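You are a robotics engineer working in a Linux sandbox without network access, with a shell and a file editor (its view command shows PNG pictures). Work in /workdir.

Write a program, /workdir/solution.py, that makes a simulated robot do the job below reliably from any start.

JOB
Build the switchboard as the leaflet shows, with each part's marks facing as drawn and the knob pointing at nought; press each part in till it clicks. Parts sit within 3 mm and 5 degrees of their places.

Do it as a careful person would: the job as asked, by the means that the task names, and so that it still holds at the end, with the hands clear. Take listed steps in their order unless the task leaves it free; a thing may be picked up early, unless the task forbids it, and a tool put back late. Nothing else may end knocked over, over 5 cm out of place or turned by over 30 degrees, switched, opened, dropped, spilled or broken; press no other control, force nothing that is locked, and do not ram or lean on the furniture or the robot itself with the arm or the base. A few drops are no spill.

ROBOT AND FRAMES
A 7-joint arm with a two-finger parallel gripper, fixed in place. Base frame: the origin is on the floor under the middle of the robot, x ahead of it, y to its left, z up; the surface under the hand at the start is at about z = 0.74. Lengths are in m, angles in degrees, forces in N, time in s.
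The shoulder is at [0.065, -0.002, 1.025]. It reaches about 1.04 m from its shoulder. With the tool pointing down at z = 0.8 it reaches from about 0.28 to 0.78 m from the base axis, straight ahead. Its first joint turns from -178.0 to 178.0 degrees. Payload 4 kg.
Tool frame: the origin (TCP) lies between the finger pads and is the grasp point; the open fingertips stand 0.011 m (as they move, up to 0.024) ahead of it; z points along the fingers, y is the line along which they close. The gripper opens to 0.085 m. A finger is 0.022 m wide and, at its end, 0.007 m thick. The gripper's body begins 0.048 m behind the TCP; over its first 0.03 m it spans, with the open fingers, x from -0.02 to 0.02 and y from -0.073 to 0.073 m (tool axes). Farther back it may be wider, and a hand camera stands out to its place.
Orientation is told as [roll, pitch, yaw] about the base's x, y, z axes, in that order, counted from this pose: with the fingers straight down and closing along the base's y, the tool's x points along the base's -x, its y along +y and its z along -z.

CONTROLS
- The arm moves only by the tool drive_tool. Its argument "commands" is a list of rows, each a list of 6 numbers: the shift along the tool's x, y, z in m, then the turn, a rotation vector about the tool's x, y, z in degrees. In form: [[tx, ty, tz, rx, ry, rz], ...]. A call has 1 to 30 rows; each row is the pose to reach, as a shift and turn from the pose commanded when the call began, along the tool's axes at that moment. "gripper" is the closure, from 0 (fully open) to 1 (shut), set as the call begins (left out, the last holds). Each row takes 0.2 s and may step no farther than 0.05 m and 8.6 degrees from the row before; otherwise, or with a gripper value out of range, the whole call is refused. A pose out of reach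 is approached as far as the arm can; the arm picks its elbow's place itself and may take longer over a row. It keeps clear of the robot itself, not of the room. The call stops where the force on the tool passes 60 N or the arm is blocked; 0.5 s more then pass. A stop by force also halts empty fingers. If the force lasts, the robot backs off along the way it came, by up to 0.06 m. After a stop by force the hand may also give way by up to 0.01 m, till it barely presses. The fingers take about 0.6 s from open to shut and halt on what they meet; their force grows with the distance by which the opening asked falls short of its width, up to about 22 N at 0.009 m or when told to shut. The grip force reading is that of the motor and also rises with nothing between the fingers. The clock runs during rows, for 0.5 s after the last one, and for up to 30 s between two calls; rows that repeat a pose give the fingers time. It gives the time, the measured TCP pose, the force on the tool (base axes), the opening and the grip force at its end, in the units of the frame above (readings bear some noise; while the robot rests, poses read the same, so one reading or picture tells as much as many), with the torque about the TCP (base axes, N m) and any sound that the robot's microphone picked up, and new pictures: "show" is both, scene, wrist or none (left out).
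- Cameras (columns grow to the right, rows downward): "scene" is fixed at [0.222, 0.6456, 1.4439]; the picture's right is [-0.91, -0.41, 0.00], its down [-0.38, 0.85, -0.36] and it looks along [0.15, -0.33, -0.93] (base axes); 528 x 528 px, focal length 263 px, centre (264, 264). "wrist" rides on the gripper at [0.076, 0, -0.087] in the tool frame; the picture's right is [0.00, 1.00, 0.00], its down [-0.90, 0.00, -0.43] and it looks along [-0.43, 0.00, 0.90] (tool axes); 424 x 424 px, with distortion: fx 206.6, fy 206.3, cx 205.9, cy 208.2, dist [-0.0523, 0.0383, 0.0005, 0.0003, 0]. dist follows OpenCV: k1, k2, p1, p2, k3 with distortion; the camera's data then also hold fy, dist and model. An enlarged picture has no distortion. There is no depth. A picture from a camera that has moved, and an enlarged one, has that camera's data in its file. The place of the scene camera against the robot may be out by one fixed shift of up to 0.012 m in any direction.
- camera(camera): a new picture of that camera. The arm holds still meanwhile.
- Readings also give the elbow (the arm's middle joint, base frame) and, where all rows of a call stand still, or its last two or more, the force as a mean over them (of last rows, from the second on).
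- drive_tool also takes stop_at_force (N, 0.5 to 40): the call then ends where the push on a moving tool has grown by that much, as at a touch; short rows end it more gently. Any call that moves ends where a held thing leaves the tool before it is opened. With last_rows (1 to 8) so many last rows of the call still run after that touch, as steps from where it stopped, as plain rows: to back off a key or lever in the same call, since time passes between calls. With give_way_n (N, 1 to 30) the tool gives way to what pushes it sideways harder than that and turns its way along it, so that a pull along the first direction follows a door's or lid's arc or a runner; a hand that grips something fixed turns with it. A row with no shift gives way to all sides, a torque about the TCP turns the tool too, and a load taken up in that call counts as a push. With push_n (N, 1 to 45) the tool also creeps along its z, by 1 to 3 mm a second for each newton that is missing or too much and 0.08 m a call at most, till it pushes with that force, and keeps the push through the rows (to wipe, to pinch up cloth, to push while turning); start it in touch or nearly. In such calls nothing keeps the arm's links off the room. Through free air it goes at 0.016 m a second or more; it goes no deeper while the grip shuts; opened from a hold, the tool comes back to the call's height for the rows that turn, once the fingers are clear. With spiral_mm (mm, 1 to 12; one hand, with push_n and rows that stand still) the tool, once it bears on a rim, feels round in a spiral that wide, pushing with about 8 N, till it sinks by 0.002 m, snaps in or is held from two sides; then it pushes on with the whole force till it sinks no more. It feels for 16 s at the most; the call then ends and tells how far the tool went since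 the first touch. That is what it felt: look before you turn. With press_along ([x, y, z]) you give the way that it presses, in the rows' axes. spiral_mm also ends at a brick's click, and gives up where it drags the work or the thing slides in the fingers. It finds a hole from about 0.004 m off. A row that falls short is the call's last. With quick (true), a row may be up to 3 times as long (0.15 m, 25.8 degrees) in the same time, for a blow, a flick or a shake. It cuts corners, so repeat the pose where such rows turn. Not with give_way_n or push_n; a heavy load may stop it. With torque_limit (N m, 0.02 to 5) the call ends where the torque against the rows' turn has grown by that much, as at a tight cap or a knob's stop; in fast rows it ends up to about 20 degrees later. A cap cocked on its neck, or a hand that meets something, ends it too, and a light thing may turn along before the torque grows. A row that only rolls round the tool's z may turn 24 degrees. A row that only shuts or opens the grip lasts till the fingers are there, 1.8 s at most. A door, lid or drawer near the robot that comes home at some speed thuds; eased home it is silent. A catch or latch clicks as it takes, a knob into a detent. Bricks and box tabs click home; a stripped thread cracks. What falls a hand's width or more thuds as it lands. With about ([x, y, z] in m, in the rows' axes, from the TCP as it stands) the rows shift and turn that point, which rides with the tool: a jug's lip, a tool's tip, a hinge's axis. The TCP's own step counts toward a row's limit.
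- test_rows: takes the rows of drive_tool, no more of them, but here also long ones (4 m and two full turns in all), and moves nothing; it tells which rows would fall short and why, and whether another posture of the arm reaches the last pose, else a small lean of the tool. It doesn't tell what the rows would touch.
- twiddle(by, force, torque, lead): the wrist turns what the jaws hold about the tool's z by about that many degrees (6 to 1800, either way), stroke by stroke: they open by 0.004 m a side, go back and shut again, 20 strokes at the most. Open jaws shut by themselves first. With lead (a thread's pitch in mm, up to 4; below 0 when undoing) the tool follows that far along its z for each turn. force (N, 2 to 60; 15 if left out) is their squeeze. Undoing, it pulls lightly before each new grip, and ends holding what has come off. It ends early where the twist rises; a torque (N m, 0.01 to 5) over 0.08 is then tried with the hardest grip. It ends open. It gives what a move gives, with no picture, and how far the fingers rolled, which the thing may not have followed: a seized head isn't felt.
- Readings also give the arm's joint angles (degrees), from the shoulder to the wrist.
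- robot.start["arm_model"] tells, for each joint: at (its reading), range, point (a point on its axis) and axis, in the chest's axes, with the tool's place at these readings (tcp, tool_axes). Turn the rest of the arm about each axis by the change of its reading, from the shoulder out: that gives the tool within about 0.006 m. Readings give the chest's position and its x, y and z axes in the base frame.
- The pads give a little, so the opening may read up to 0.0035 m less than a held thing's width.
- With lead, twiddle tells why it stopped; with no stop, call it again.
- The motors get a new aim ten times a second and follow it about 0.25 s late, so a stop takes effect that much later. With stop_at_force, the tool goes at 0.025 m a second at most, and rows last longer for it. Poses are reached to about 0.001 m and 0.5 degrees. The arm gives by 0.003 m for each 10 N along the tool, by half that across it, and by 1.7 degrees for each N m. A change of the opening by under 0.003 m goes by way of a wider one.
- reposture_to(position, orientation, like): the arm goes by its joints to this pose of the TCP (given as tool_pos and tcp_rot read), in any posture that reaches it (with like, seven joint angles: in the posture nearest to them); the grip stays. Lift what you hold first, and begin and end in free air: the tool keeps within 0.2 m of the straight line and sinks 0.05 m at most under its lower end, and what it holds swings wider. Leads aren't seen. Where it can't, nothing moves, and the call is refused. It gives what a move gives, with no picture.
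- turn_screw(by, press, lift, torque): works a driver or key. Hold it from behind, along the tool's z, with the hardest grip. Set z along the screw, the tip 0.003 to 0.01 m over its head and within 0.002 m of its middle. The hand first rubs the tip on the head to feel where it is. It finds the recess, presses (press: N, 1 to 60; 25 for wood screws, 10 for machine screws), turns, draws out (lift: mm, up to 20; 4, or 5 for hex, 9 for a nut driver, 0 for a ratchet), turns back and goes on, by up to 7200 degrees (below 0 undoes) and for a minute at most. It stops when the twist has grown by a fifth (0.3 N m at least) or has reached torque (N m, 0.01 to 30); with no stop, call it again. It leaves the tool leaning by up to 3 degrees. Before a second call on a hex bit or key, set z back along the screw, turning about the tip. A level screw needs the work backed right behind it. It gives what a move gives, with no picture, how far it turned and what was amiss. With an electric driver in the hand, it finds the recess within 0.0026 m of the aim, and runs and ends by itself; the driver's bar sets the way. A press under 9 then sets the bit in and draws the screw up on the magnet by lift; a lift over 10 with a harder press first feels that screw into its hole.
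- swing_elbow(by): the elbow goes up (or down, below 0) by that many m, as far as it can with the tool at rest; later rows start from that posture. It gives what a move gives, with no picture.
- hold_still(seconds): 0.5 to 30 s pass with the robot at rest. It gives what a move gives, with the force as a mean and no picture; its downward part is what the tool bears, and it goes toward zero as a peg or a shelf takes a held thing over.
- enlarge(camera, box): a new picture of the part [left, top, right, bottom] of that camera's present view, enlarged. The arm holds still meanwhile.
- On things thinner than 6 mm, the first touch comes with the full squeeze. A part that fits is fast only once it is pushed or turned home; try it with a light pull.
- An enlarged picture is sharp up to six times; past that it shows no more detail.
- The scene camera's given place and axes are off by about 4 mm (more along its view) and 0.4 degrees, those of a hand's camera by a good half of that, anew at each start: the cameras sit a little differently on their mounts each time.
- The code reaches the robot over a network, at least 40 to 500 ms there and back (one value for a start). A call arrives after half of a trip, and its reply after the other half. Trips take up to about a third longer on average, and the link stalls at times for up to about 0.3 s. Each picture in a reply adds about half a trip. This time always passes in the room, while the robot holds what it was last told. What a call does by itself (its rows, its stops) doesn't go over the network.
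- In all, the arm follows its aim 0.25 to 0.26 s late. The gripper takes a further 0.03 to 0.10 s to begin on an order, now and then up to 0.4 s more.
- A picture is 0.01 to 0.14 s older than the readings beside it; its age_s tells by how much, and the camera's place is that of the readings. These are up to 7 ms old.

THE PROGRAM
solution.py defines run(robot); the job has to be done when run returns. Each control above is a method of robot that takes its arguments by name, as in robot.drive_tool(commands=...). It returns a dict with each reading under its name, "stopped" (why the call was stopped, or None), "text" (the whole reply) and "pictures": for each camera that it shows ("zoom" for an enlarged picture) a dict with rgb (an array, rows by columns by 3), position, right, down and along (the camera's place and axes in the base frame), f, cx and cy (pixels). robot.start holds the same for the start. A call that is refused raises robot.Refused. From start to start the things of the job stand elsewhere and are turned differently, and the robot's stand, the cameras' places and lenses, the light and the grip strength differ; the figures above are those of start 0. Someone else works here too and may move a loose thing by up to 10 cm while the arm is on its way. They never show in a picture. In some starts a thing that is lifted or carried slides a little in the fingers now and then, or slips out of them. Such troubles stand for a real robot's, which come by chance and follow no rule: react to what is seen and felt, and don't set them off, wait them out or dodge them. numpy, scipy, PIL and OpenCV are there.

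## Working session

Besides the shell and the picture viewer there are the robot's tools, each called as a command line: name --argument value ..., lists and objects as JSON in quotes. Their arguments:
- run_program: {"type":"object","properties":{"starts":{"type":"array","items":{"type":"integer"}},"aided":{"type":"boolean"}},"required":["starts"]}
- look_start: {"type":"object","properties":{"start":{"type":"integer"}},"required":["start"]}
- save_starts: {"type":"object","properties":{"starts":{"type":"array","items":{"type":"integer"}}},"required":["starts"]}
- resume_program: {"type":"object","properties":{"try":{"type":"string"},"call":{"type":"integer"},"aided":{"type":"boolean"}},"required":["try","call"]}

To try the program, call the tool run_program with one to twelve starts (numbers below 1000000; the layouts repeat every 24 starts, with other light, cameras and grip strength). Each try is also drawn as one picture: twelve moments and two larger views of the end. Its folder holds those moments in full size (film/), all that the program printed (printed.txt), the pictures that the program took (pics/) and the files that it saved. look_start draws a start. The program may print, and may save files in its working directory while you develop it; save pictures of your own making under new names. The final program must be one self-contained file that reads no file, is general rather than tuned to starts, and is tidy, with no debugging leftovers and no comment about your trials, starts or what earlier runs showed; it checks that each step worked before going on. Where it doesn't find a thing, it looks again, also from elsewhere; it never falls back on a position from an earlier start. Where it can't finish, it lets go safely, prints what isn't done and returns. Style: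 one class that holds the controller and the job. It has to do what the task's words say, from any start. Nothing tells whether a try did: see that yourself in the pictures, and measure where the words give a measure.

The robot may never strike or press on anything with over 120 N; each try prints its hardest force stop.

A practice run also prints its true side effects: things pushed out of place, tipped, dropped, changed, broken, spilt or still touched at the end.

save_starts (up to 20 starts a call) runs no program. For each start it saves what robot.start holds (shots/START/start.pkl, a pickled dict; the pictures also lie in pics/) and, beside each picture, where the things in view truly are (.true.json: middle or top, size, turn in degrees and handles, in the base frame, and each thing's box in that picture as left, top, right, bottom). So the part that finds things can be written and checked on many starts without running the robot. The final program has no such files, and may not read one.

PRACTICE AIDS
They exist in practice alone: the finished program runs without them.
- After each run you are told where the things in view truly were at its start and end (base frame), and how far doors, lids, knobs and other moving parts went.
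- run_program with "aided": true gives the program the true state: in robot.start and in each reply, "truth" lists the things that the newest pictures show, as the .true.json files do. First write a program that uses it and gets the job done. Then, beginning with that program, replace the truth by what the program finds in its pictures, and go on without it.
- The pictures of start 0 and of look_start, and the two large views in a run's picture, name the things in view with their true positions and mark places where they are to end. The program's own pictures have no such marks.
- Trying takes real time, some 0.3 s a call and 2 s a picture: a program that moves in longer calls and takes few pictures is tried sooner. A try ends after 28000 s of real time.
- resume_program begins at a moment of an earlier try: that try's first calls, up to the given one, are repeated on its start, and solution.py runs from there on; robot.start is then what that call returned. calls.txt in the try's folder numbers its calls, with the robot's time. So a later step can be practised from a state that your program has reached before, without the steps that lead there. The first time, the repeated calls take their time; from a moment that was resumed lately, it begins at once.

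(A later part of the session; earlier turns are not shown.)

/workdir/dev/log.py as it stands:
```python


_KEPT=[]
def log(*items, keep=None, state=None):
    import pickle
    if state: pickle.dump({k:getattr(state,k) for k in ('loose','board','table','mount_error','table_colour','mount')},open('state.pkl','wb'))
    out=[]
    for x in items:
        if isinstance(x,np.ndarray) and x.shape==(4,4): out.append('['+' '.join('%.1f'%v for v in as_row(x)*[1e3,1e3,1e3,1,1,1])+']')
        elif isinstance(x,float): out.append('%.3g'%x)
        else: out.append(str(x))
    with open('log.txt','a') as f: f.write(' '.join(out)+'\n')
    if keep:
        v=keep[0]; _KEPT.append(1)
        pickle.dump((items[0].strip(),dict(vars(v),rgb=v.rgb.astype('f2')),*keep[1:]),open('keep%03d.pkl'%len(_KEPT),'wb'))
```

View /workdir/dev/a.png

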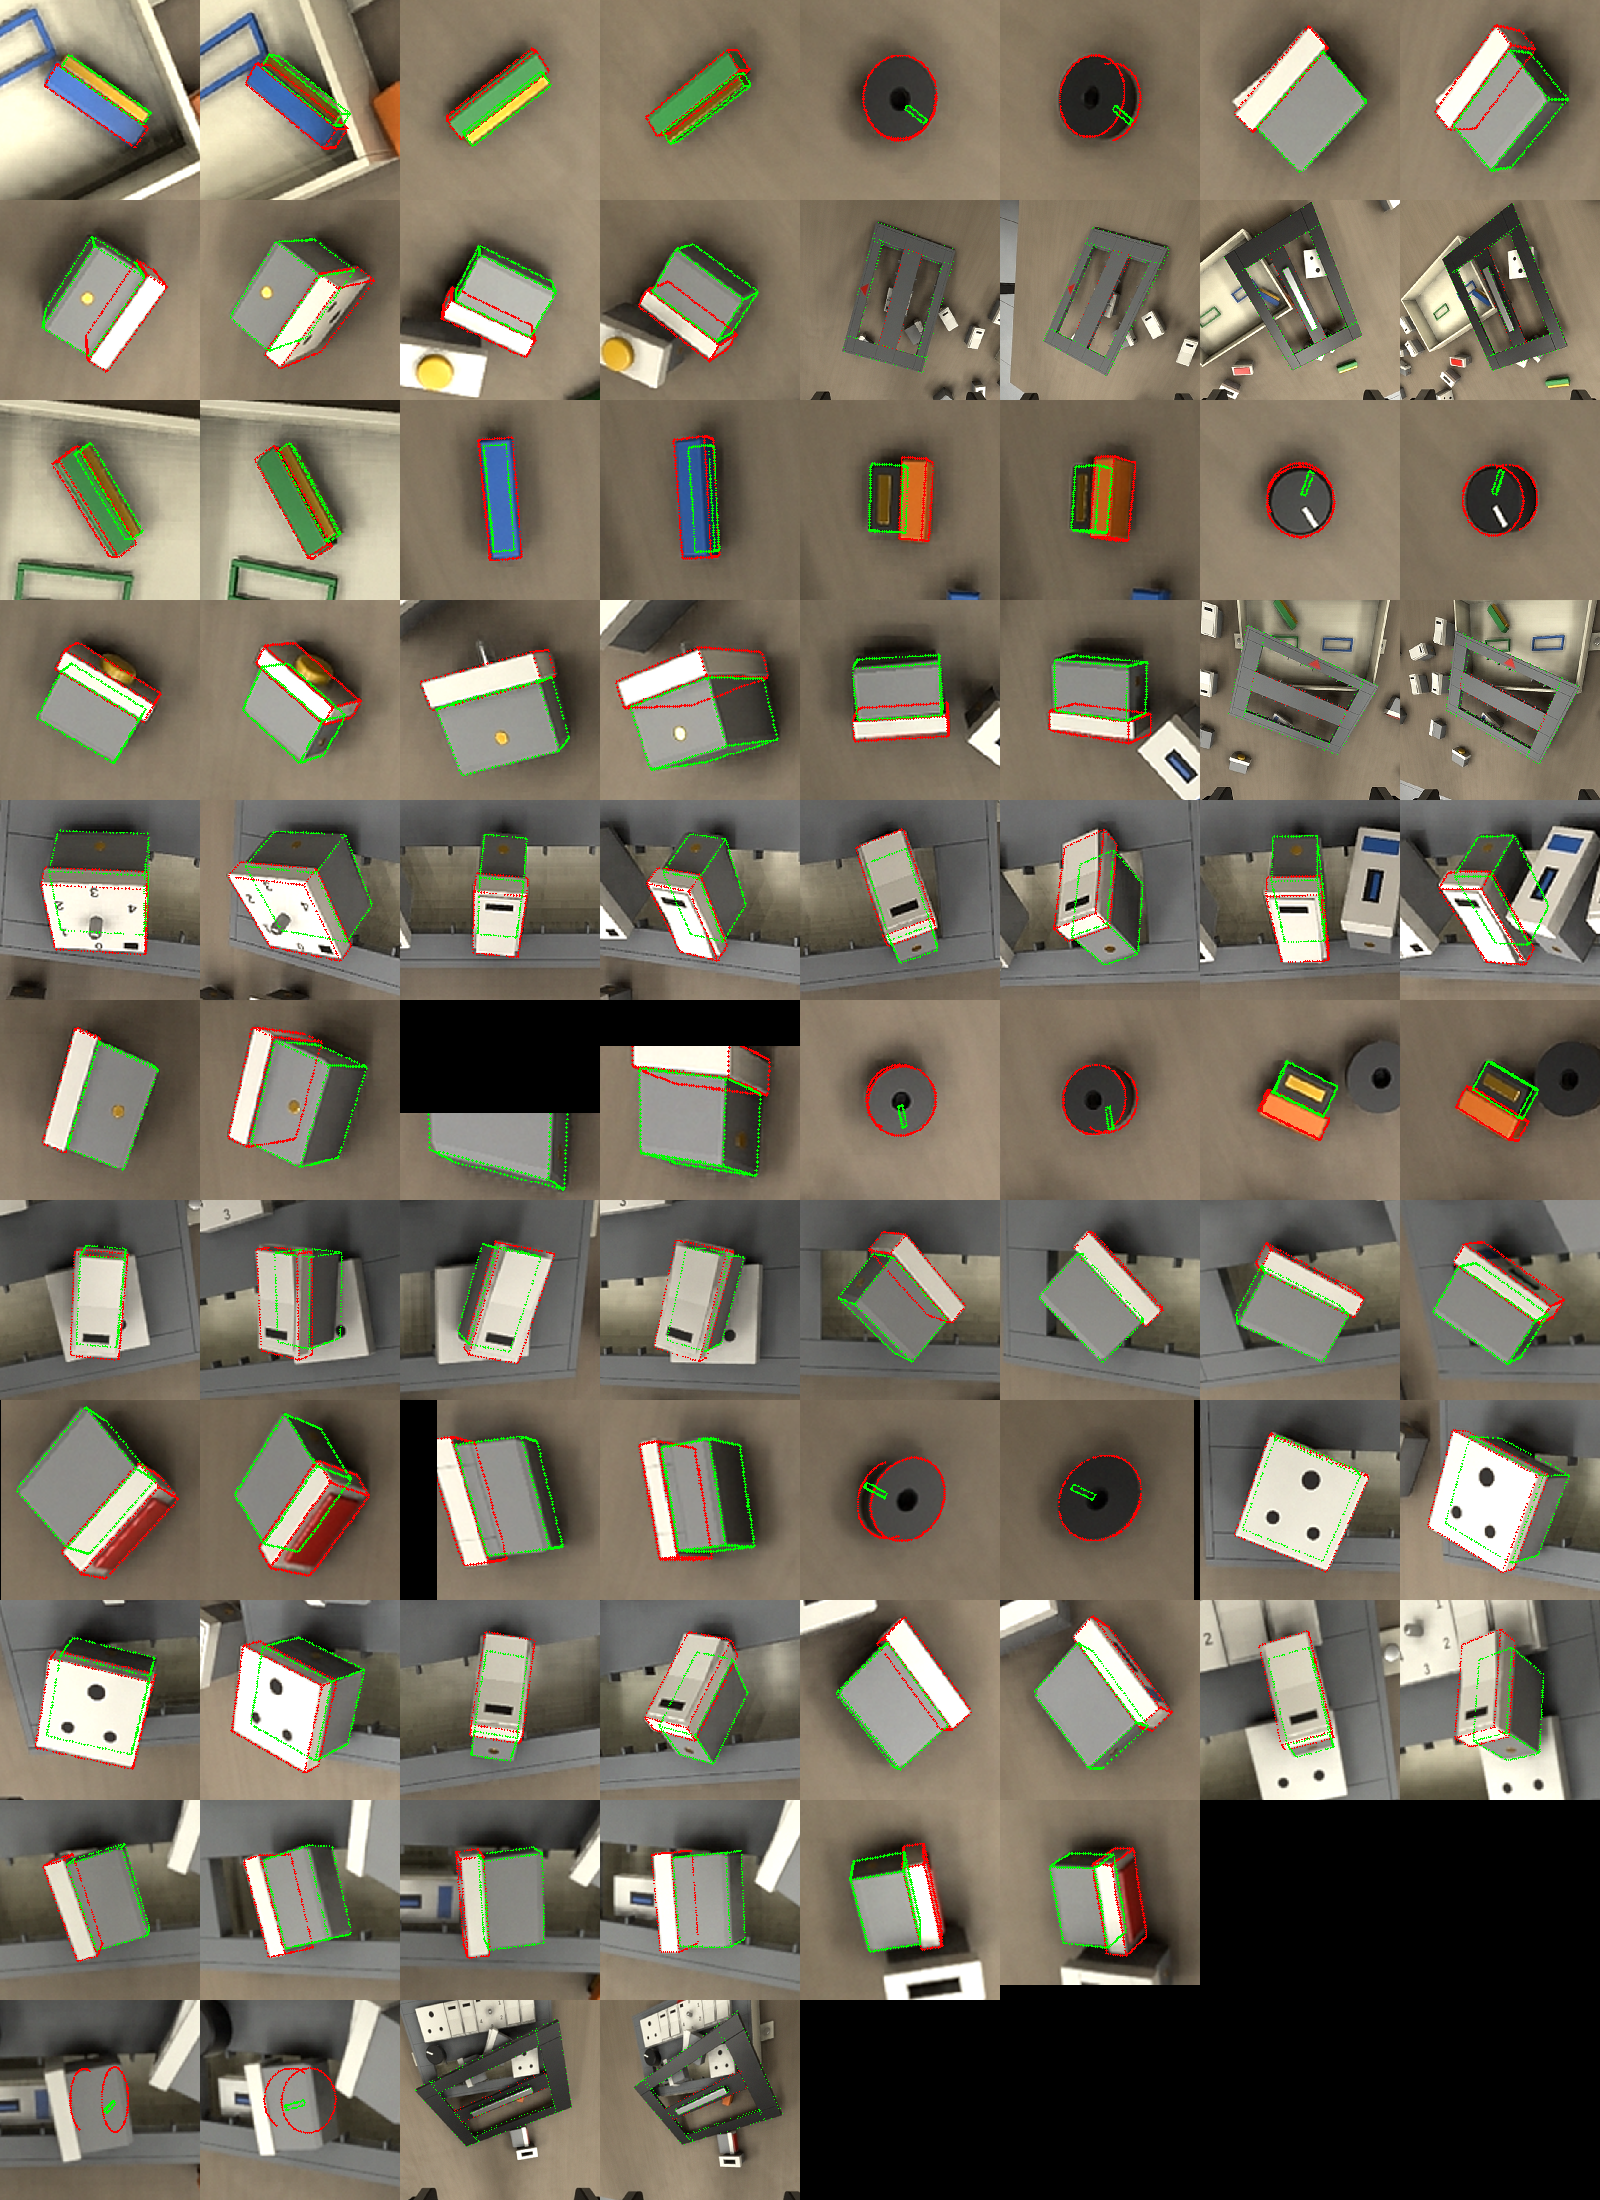

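```bash
cd /workdir && ls -la . src dev && wc -l src/* && cat dev/build.sh
```

```text
.:
total 116
drwxr-xr-x  9 agent agent  4096 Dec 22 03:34 .
drwxr-xr-x 22 root  root   4096 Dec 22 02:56 ..
drwxr-xr-x  2 agent agent  4096 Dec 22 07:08 __pycache__
drwxr-xr-x  3 agent agent  4096 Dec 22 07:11 dev
drwxr-xr-x  2 agent agent  4096 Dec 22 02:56 pics
drwxr-xr-x 68 agent agent  4096 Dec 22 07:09 runs
drwxr-xr-x 26 agent agent  4096 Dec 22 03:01 shots
-rw-r--r--  1 agent agent 70146 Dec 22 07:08 solution.py
drwxr-xr-x  2 agent agent  4096 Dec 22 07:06 src
drwxr-xr-x  3 agent agent  4096 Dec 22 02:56 start0

dev:
total 11496
drwxr-xr-x 3 agent agent    4096 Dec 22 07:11 .
drwxr-xr-x 9 agent agent    4096 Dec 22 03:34 ..
-rw-r--r-- 1 agent agent  135156 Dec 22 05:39 R.pkl
-rw-r--r-- 1 agent agent 3852737 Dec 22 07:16 a.png
-rw-r--r-- 1 agent agent  601978 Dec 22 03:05 b.png
-rw-r--r-- 1 agent agent      89 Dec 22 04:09 build.sh
-rw-r--r-- 1 agent agent    3039 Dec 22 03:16 cal.py
-rw-r--r-- 1 agent agent    1299 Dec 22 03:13 e1.py
-rw-r--r-- 1 agent agent     770 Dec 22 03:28 e2.py
-rw-r--r-- 1 agent agent     805 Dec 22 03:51 e3.py
-rw-r--r-- 1 agent agent    1212 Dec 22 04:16 e4.py
-rw-r--r-- 1 agent agent    3372 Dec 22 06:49 e_drop.py
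-rw-r--r-- 1 agent agent     733 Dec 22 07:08 e_hand.py
-rw-r--r-- 1 agent agent    1556 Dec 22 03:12 g.py
-rw-r--r-- 1 agent agent    3680 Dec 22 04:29 geo.py
-rw-r--r-- 1 agent agent 2729234 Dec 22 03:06 leaflet.png
-rw-r--r-- 1 agent agent    3811 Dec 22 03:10 lib.py
-rw-r--r-- 1 agent agent     700 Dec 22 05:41 log.py
-rw-r--r-- 1 agent agent    1227 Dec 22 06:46 ls.py
-rw-r--r-- 1 agent agent 2076365 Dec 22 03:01 m0.png
-rw-r--r-- 1 agent agent 2065821 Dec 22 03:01 m1.png
-rw-r--r-- 1 agent agent     184 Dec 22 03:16 m10.npy
-rw-r--r-- 1 agent agent     479 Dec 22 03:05 mm.py
-rw-r--r-- 1 agent agent     314 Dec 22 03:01 mont.py
-rw-r--r-- 1 agent agent    5767 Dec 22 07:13 off.py
-rw-r--r-- 1 agent agent    2829 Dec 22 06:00 p.py
-rw-r--r-- 1 agent agent   58477 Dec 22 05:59 sol_022.py
-rw-r--r-- 1 agent agent   59051 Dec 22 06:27 sol_023.py
drwxr-xr-x 2 agent agent    4096 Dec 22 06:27 src_023
-rw-r--r-- 1 agent agent     117 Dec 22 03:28 sub.py
-rw-r--r-- 1 agent agent     738 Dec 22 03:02 summ.py
-rw-r--r-- 1 agent agent    1308 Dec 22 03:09 summ2.py
-rw-r--r-- 1 agent agent     510 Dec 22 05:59 t.py
-rw-r--r-- 1 agent agent    1021 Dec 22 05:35 t10.py
-rw-r--r-- 1 agent agent    2158 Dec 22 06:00 t11.py
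-rw-r--r-- 1 agent agent     403 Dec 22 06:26 t12.py
-rw-r--r-- 1 agent agent     471 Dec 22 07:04 t13.py
-rw-r--r-- 1 agent agent     363 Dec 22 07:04 t14.py
-rw-r--r-- 1 agent agent    1064 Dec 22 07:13 t15.py
-rw-r--r-- 1 agent agent     807 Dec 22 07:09 t16.py
-rw-r--r-- 1 agent agent     498 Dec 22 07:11 t17.py
-rw-r--r-- 1 agent agent     799 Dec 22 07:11 t18.py
-rw-r--r-- 1 agent agent    1406 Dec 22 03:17 t2.py
-rw-r--r-- 1 agent agent     481 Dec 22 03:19 t3.py
-rw-r--r-- 1 agent agent     531 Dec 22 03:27 t4.py
-rw-r--r-- 1 agent agent    1698 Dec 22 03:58 t5.py
-rw-r--r-- 1 agent agent     886 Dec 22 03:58 t6.py
-rw-r--r-- 1 agent agent    1229 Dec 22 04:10 t7.py
-rw-r--r-- 1 agent agent     869 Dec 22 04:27 t8.py
-rw-r--r-- 1 agent agent    1020 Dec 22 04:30 t9.py
-rw-r--r-- 1 agent agent    2318 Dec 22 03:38 x.py

src:
total 104
drwxr-xr-x 2 agent agent  4096 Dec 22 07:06 .
drwxr-xr-x 9 agent agent  4096 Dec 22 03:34 ..
-rw-r--r-- 1 agent agent  5669 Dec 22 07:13 0_head.py
-rw-r--r-- 1 agent agent 12618 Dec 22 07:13 1_class.py
-rw-r--r-- 1 agent agent  8528 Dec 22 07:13 2_arm.py
-rw-r--r-- 1 agent agent  8547 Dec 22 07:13 3_cam.py
-rw-r--r-- 1 agent agent  4485 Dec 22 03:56 4_fit.py
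-rw-r--r-- 1 agent agent  6822 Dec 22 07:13 5_find.py
-rw-r--r-- 1 agent agent 10074 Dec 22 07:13 5b_fallen.py
-rw-r--r-- 1 agent agent  7185 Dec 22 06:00 6_plan.py
-rw-r--r-- 1 agent agent  9787 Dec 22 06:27 7_job.py
  143 src/0_head.py
  223 src/1_class.py
  169 src/2_arm.py
  145 src/3_cam.py
   73 src/4_fit.py
  139 src/5_find.py
  155 src/5b_fallen.py
  124 src/6_plan.py
  202 src/7_job.py
 1373 total
cd /workdir; cat src/*.py dev/log.py $1 > solution.py; python3 -m py_compile solution.py
```

```bash
cd /workdir && cat src/0_head.py src/1_class.py
```

```text
"""Builds the switchboard of the leaflet: terminals, grid frame, modules, carrier, knob, cover.

Poses are 4x4 matrices in the base frame.  A part's own frame has its origin in the middle of
its foot, z up and y toward the edge that the leaflet draws at the top.
"""
from functools import lru_cache
from itertools import islice, product
from types import SimpleNamespace

import cv2
import numpy as np
from scipy.ndimage import map_coordinates
from scipy.optimize import least_squares
from scipy.spatial.transform import Rotation

MM = 0.001
TOOL_DOWN = np.diag([-1.0, 1.0, -1.0, 1.0])


def shift(x=0.0, y=0.0, z=0.0):
    pose = np.eye(4)
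    pose[:3, 3] = x, y, z
    return pose


def turn(x=0.0, y=0.0, z=0.0):
    """The turn by a rotation vector in degrees."""
    pose = np.eye(4)
    pose[:3, :3] = cv2.Rodrigues(np.radians([x, y, z]))[0]
    return pose


def as_row(pose):
    """A pose as its shift and its rotation vector in degrees."""
    return np.r_[pose[:3, 3], Rotation.from_matrix(pose[:3, :3]).as_rotvec(degrees=True)]


def from_row(row):
    return shift(*row[:3]) @ turn(*row[3:])


def inverse(pose):
    return np.linalg.inv(pose)


def apply(pose, points):
    return np.asarray(points, float) @ pose[:3, :3].T + pose[:3, 3]


def yaw_of(pose):
    return np.degrees(np.arctan2(pose[1, 0], pose[0, 0]))


def wrap(angle, period=360.0):
    return (angle + period / 2) % period - period / 2


def rect(half_x, half_y, z, x=0.0, y=0.0):
    """The corners of a level rectangle, anticlockwise; sizes are given in mm."""
    return MM * np.array([[x + half_x, y + half_y, z], [x - half_x, y + half_y, z],
                          [x - half_x, y - half_y, z], [x + half_x, y - half_y, z]])


def disc(radius, z, x=0.0, y=0.0):
    angle = np.arange(24) * np.pi / 12
    return MM * np.c_[x + radius * np.cos(angle), y + radius * np.sin(angle), np.full(24, z)]


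def spread(outline, count):
    """Points spaced evenly round an outline, and the number of the side that each is on."""
    closed = np.vstack([outline, outline[:1]])
    run = np.r_[0, np.cumsum(np.linalg.norm(np.diff(closed, axis=0), axis=1))]
    at = (np.arange(count) + 0.5) / count * run[-1]
    return np.transpose([np.interp(at, run, axis) for axis in closed.T]), np.searchsorted(run, at) - 1


def block(colours, half_x, half_y, low, top, x=0.0, y=0.0, rounded=False):
    """A piece of a body, as a box or an upright cylinder (mm); one without colours is only in the way."""
    return SimpleNamespace(colours=colours, middle=MM * np.array([x, y, (low + top) / 2]),
                           half=MM * np.array([half_x, half_y, (top - low) / 2]), rounded=rounded)


def corners(blocks):
    signs = np.array(list(product((-1, 1), repeat=3)))
    return np.vstack([piece.middle + signs * piece.half for piece in blocks])


def gap_to_blocks(blocks, points):
    """How far points lie outside of all these blocks; below 0 within one."""
    gaps = []
    for piece in blocks:
        offset = abs(points - piece.middle)
        if piece.rounded:
            offset[:, :2] = np.hypot(*offset.T[:2])[:, None] * [1, 0]
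        beyond = offset - piece.half
        gaps.append(np.linalg.norm(beyond.clip(0), axis=1) + beyond.max(axis=1).clip(None, 0))
    return np.min(gaps, axis=0)


def skin(blocks, pitch):
    """Points on the faces and edges of a body, with their normals, extents and colours.

    A point on an edge has the normals of both its faces and the way along the edge.
    """
    found = []
    for piece in blocks:
        counts = np.ceil(2 * piece.half / pitch)
        unit = np.array(list(product(*(np.r_[-1, (2 * np.arange(count) + 1) / count - 1, 1] for count in counts))))
        normals = np.trunc(unit)
        sides = np.count_nonzero(normals, axis=1)
        places = np.array([unit, unit + 0.01 * (normals == 0) * (sides == 2)[:, None]])
        keep = (sides == 1) | (sides == 2)
        if piece.rounded:
            places[..., :2] *= np.sqrt(1 - places[..., 1::-1] ** 2 / 2)
            keep &= (sides == 1) | (normals[:, 2] != 0)
        points, ahead = piece.middle + places * piece.half
        for other, axis in product(blocks, np.eye(3)):
            if other is not piece:
                keep &= gap_to_blocks([other], points + MM * normals * (axis - 0.1)) > 0
        extent = np.where(normals, 1, 2 * piece.half / counts).prod(axis=1)
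        found.append([item[keep] for item in (points, normals, ahead - points, extent, np.full(len(unit), piece.colours))])
    points, normals, along, extent, colours = (np.concatenate(item) for item in zip(*found))
    return SimpleNamespace(points=points, normals=normals, along=along, extent=extent, colours=colours,
                           on_edge=along.any(axis=1))


def patch(colours, *outlines, count=12, need=1.0):
    """Points of a part, of which a share is needed to show one of these colours."""
    points = np.vstack([spread(outline, count // len(outlines))[0] for outline in outlines])
    return colours, points.astype(np.float32), need


def edge(outline, channel, depth=0.0, hole=False, count=48):
    """An outline, with walls that deep (mm), where the channel falls from the part outward."""
    points, side = spread(outline, count)
    along = (np.roll(outline, -1, axis=0) - outline)[side]
    along /= np.linalg.norm(along, axis=1, keepdims=True)
    keep = np.linalg.norm(points[:, None] - outline, axis=2).min(axis=1) > (len(outline) == 4) * MM
    outward = np.cross(along, [0, 0, -1 if hole else 1])
    return SimpleNamespace(points=points[keep], along=along[keep], outward=outward[keep],
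                           channel=np.array(channel), depth=depth * MM)


# Colour labels, as bits; SPOT (a dark print on a bright face), TINGE (faintly blue) and GREY (a dull
# white) come on top of the others.  Then the mixes of red, green and blue in which edges are sought.
TABLE, WHITE, DARK, RED, ORANGE, YELLOW, GREEN, BLUE, BEIGE, SPOT, TINGE, GREY = (1 << i for i in range(12))
ANY = SPOT - 1
TABLE_TINT = np.array([1.12, 1.0, 0.85])
BRIGHT, DIM = (0.33, 0.34, 0.33), (-0.33, -0.34, -0.33)
WARM, COLD = (1.0, 0.0, -1.0), (-1.0, 0.0, 1.0)
GREENISH, REDDISH, BLUISH = (-1.5, 1.5, 0.0), (0.0, -0.5, -0.5), (-1.0, 0.0, 0.0)
STEEL = (-2.2, 0.0, 2.2)


def kind(size, symmetry, hull, patches, edges, crisp=1.0):
    """A kind of part: its size in mm, the turn that leaves it alike, its body, how it looks from
    above and the share of its edges that can be made out from afar."""
    return SimpleNamespace(size=MM * np.array(size), symmetry=symmetry, hull=hull, patches=patches, edges=edges,
                           crisp=crisp, blocks=[piece for piece in hull if piece.colours],
                           colours=np.bitwise_or.reduce([piece.colours for piece in hull]))


def module(width, top, symmetry, face, marks):
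    half = width / 2
    return kind((width, 44.6, top), symmetry,
                [block(WHITE | SPOT | RED | YELLOW | BLUE, half, 22.3, 25, 35),
                 block(DARK | GREY, half - 1.5, 20, 0, 25), block(0, 8.5, 10, 30, top)],
                [patch(WHITE, rect(half - 1.3, 21, 35), count=20, need=0.8),
                 patch(ANY - WHITE, rect(half + 6, 28.5, 35), count=20, need=0.7), *face],
                [edge(rect(half, 22.4, 35), BRIGHT, 8.2, count=64), *marks])


def terminal(colour, channel):
    return kind((48, 14, 16), 180, [block(colour, 24, 7, 0, 10), block(YELLOW | ORANGE, 21.7, 4.8, 10, 16)],
                [patch(YELLOW | ORANGE, rect(20, 3.6, 16), count=20, need=0.6),
                 patch(colour, rect(23, 6, 10), count=24, need=0.4),
                 patch(ANY & ~(YELLOW | ORANGE | colour), rect(30, 13, 6), count=20, need=0.7)],
                [edge(rect(24, 7, 11), channel, 8), edge(rect(21.9, 4.85, 16.2), WARM, 5),
                 *(edge(disc(2.8, 16.6, 8.8 * screw), COLD, count=8) for screw in range(-2, 3))], 0.7)


def bars(colours, half_x, half_y, low, top, window_x, window_y):
    """The blocks of a plate with two windows."""
    outer, end = 37.5 + window_y, (half_x - window_x) / 2
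    return [block(colours, window_x, 37.5 - window_y, low, top),
            *(block(colours, end, half_y, low, top, side * (half_x - end)) for side in (-1, 1)),
            *(block(colours, window_x, (half_y - outer) / 2, low, top, 0, side * (half_y + outer) / 2) for side in (-1, 1))]


def plate(half_x, half_y, top, rim, window, wall):
    """The edges of a plate with a rim that deep and two windows with walls that deep."""
    return [edge(rect(half_x, half_y, top), STEEL, rim, count=96),
            *(edge(rect(*window, top, 0, y), STEEL, wall, hole=True) for y in (-37.5, 37.5))]


SOCKET_PINS = ((3.9, 0, 11.4), (2.7, -9.5, -9), (2.7, 9.5, -9))
KINDS = {
    "blue terminal": terminal(BLUE | TINGE, COLD),
    "green terminal": terminal(GREEN, GREENISH),
    "regulator": module(
        44.4, 44, 360,
        [patch(SPOT, rect(1.8, 1, 35, -16, 17.5)), patch(WHITE, disc(12, 35)),
         patch(WHITE, *(disc(1, 35, x, y) for x, y in ((16, 17.5), (-17.5, -16), (17.5, 16), (16, -17.5))))],
        [edge(rect(3.5, 2.5, 35.6, -15.5, 17.4), DIM, count=24)]),
    "socket": module(
        44.4, 35, 360,
        [*(patch(SPOT, disc(1.2, 35, x, y), count=6) for _, x, y in SOCKET_PINS),
         patch(WHITE, *(disc(1.5, 35, x, -y) for _, x, y in SOCKET_PINS))],
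        [edge(disc(radius, 35.5, x, y), DIM, count=12) for radius, x, y in SOCKET_PINS]),
    "rocker": module(
        22, 39, 360, [patch(SPOT, rect(4, 0.8, 36.5, 0, 14.4)), patch(WHITE, rect(2, 11, 37, 0, -5))],
        [edge(rect(6, 2, 36.4, 0, 14.1), DIM, count=32)]),
    "usb": module(
        22, 35, 360, [patch(BLUE, rect(6, 1.8, 35, 0, -14.5)), patch(SPOT | BLUE, rect(2, 6, 35, 0, 4.5))],
        [edge(rect(8, 3.5, 35.6, 0, -14.5), BLUISH, count=24),
         edge(rect(3.5, 7.5, 35.5, 0, 4.5), DIM, count=24)]),
    "bell push": module(
        22, 40, 180,
        [patch(YELLOW | ORANGE, disc(6, 40)), patch(WHITE, rect(6, 2, 35, 0, 17), rect(6, 2, 35, 0, -17))],
        [edge(disc(8.35, 39.4), WARM, 4.1, count=32)]),
    "indicator": module(
        22, 38, 180, [patch(RED, rect(6.5, 16, 37.5), count=20)],
        [edge(rect(8.45, 17.95, 37.1), REDDISH, 2.5)]),
    "fuse module": module(
        22, 35, 180,
        [patch(SPOT, rect(2.5, 11, 35), count=20, need=0.8),
         patch(WHITE, rect(6, 1.5, 35, 0, 17.5), rect(6, 1.5, 35, 0, -17.5))],
        [edge(rect(4.9, 13, 35.2), DIM, count=32)]),
    "fuse carrier": kind(
        (14, 30, 24), 180, [block(ORANGE, 7, 15, 14, 24), block(DARK | YELLOW, 4, 12.5, 0, 14)],
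        [patch(ORANGE, rect(5.5, 13.5, 23), count=20), patch(ANY - ORANGE, rect(11, 19, 20), count=20, need=0.8)],
        [edge(rect(6.9, 14.7, 24.6), WARM, 9.8)]),
    "knob": kind(
        (30, 30, 16), 360, [block(DARK, 15, 15, 0, 16, rounded=True), block(WHITE, 1, 5, 16, 17, 0, 8.5)],
        [patch(DARK, disc(13, 16), count=20, need=0.9), patch(DARK, rect(6, 3, 16, 0, -5)),
         patch(WHITE, rect(0.3, 3.5, 16, 0, 8.5), count=8), patch(ANY - DARK, disc(21, 8), count=20, need=0.6)],
        [edge(disc(14.55, 15.5), DIM, 16.3), edge(rect(1, 5, 17.2, 0, 8.5), BRIGHT, count=32)]),
    "frame": kind(
        (236, 152, 10), 360,
        [*bars(DARK | GREY, 118, 76, 0, 10, 89.5, 20.5), *(block(0, 69, 2, 0, 10, 0, y) for y in (-56, -19, 19, 56))],
        [patch(DARK, rect(111, 70, 10), count=32), patch(DARK, rect(85, 10, 10), count=16),
         patch(ANY - DARK, rect(78, 10, 10, 0, 37.5), rect(78, 10, 10, 0, -37.5), count=32, need=0.7),
         patch(ANY - DARK, rect(127, 85, 10), count=32), patch(RED, rect(3, 1.5, 10, 0, 65), count=8)],
        plate(118.2, 76.2, 9.6, 4, (89.3, 20.2), 9.6), 0.8),
    "cover": kind(
        (246, 163, 17), 180, [*bars(DARK, 123, 81.5, 0, 7, 91, 23.2), block(DARK | WHITE, 60, 6, 7, 17)],
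        [patch(DARK, rect(115, 74, 7), count=32), patch(DARK, rect(82, 11, 7), count=16, need=0.6),
         patch(ANY - DARK, rect(80, 13, 7, 0, 37.5), rect(80, 13, 7, 0, -37.5), count=32),
         patch(ANY - DARK, rect(132, 90, 7), count=32), patch(DARK, rect(3, 1.5, 10, 0, 65), count=8),
         patch(DARK, rect(3, 1.5, 10, 0, -65), count=8)],
        [*plate(122.7, 81.4, 7, 1.5, (90.6, 23.1), 1.2), edge(rect(59.5, 5.8, 17), BRIGHT)]),
    "box": kind(
        (236, 152, 45), 360,
        [block(BEIGE | TABLE | SPOT, 118, 76, 0, 4), block(ANY, 27.4, 10.4, 4, 7.7, -50), block(ANY, 27.4, 10.4, 4, 7.7, 50),
         *(piece for side in (-1, 1) for piece in (
             block(ANY, 118, 1.8, 0, 45, 0, side * 74.2), block(ANY, 1.8, 76, 0, 45, side * 116.2),
             block(ANY, 10, 12, 0, 8, side * 127)))],
        [patch(WHITE | BEIGE, rect(116, 74, 45), count=32, need=0.6),
         patch(WHITE | BEIGE, rect(90, 30, 4), count=16, need=0.7),
         patch(TABLE, rect(128, 86, 40), count=32, need=0.7),
         patch(GREEN | SPOT | DARK, rect(26, 9, 7, -50), count=20, need=0.4),
         patch(BLUE | SPOT | DARK, rect(26, 9, 7, 50), count=20, need=0.4)],
        [edge(rect(118, 76, 44.8), BRIGHT, np.inf, count=96),
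         *(edge(rect(27.4, 10.35, 7.7, x), BLUISH, 3.7) for x in (-50, 50))]),
}


def grip(width, low, top, x=0.0, y=0.0, across=0.0, tilt=None, short=0.0):
    """A way to pinch a part at (x, y), from its low to its top height (mm), along its y turned by
    "across".  With a tilt it serves to put the part in, leaning by that much at the most; the
    fingertips may then meet the board with the part so far short of its seat."""
    return SimpleNamespace(width=width * MM, low=low * MM, top=top * MM, tilt=tilt, short=short * MM,
                           place=shift(x * MM, y * MM) @ turn(z=across))


def end_bar_grips(width, middle, thick):
    return [grip(width, 1.2, thick, x, y, 90) for x in (-middle, middle) for y in (-37.5, 37.5)]


GRIPS = {name: [grip(44.6, 16, 35, tilt=16, short=9.4), grip(part.size[0] / MM, 16, 35, across=90),
                grip(44.6, 16, 35)]
         for name, part in KINDS.items()}
GRIPS["blue terminal"] = GRIPS["green terminal"] = [
    grip(14, 5.8, 10, tilt=8), grip(48, 5.8, 10, across=90, tilt=4),
    grip(14, 1.5, 10), grip(48, 1.5, 10, across=90)]
GRIPS["fuse carrier"] = [grip(30, 8, 24, tilt=16, short=6), grip(30, 8, 24), grip(14, 8, 24, across=90)]
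GRIPS["knob"] = [*(grip(30, 3, 16, across=angle, tilt=16) for angle in range(0, 180, 30)),
                 *(grip(30, 2, 16, across=angle) for angle in range(0, 180, 30))]
GRIPS["frame"] = [grip(42, 1.2, 10, tilt=24), *end_bar_grips(28.5, 103.75, 10)]
GRIPS["cover"] = [*(grip(12, 11, 17, x, tilt=12) for x in (0, -20, 20)), grip(12, 8, 17),
                  *end_bar_grips(32, 107, 7)]

# The leaflet's steps: each part with the place of its foot on the board and the height from which
# it is lowered there (mm).  The board's x runs from the green seat to the blue one.
SLOT, UPPER, LOWER, SEATED = 22.5, 37.5, -37.5, 23.6
STEPS = [
    ("blue terminal", (50, 0, 4), 14), ("green terminal", (-50, 0, 4), 14),
    ("frame", (0, 0, 39), 54),
    *((name, (slot * SLOT, row, SEATED), 68) for name, slot, row in (
        ("regulator", 1, UPPER), ("socket", -3, UPPER), ("socket", 3, LOWER),
        ("rocker", -1.5, UPPER), ("rocker", -0.5, UPPER), ("rocker", 2.5, UPPER), ("rocker", 3.5, UPPER),
        ("rocker", 1.5, LOWER), ("usb", 0.5, LOWER), ("usb", -0.5, LOWER),
        ("bell push", -1.5, LOWER), ("indicator", -2.5, LOWER), ("fuse module", -3.5, LOWER))),
    ("fuse carrier", (-3.5 * SLOT, LOWER, SEATED + 21), 68), ("knob", (SLOT, UPPER, SEATED + 35), 76),
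    ("cover", (0, 0, 49), 82)]

# The gripper's reach ahead of the TCP and its closure, both by its opening.
TIP = (MM * np.array([21, 34, 47, 60, 85]), MM * np.array([24, 23, 21.4, 19, 11]))
CLOSURE = (MM * np.array([0, 21.4, 34.4, 47.3, 60.4, 85.3]), (1, 0.75, 0.6, 0.45, 0.3, 0))
WRIST = [block(0, 50, 44, -150, -78, -6), block(0, 32, 24, -128, -74, 70), block(0, 68, 52, -310, -150, 16)]


def gripper(opening):
    """The fingers and the palm as blocks in the tool frame."""
    tip, gap = np.interp(opening, *TIP) / MM, opening / MM / 2
    return [block(0, 20, 73, -78, -48),
            *(block(0, half, thick / 2, tip - end, tip - begin, 0, side * (gap + thick / 2)) for side in (-1, 1)
              for begin, end, half, thick in ((0, 18, 11, 7.5), (18, 38, 11, 15), (38, 62, 20, 30)))]


@lru_cache(maxsize=None)
def hand_points(opening):
    """Points on the hand and wrist in the tool frame, closest together at the fingertips."""
    pieces = gripper(opening) + WRIST
    return np.vstack([corners(pieces), *(skin([piece], 5.5 * MM - 0.12 * piece.middle[2]).points for piece in pieces)])


# Skews (degrees) and offsets (mm) for grips on parts that stand awkwardly.
AWKWARD = ((0, 0), (0, 8), (0, -8), (20, 0), (-20, 0), (35, 0), (-35, 0), (35, 8), (-35, 8), (35, -8), (-35, -8))

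# The ways a part can rest, by how far it is tipped (degrees): upright, on a side, on an end, upside down.
RESTS = ((0, turn()), (90, turn(y=90)), (90, turn(y=-90)), (90, turn(x=90)), (90, turn(x=-90)), (180, turn(x=180)))

ELBOW = (18, 141)
JOINT_ROOM = np.array([170, 120, 120, 145, 150, 112, 165])
SIGHT = np.radians(8)

# Heights over the table: of the fingertips on their way and before a grasp, and of a carried part.
TRAVEL, POISED, CARRIED = 0.125, 0.052, 0.085

# On the board's axes: the table's half length, near and far edge; half the leaflet's width and its
# foot; and where the camera looks to see all of the table.
BENCH, LEAFLET = (0.64, -0.39, 0.42), (0.27, 0.24)
SURVEY = ((-0.14, -0.24), (-0.42, -0.24), (-0.48, 0), (-0.42, 0.22), (-0.22, 0), (-0.14, 0.2),
          (0.14, 0.2), (0.22, 0), (0.42, 0.22), (0.48, 0), (0.42, -0.24), (0.14, -0.24))


class Stuck(Exception):
    """The job cannot go on."""


class Switchboard:
    def __init__(self, robot):
        self.robot = robot
        self.sounds = []
        self.read(robot.start)
        self.aim = self.tool
        self.load_arm_model(robot.start)
        self.mount = inverse(self.tool) @ self.camera_pose(robot.start["pictures"]["wrist"])
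        self.mount_error = np.eye(4)
        self.table_colour = None
        self.table = 0.74
        self.board = None
        self.random = np.random.default_rng(0)
        self.loose = []
        self.fitted = []
```

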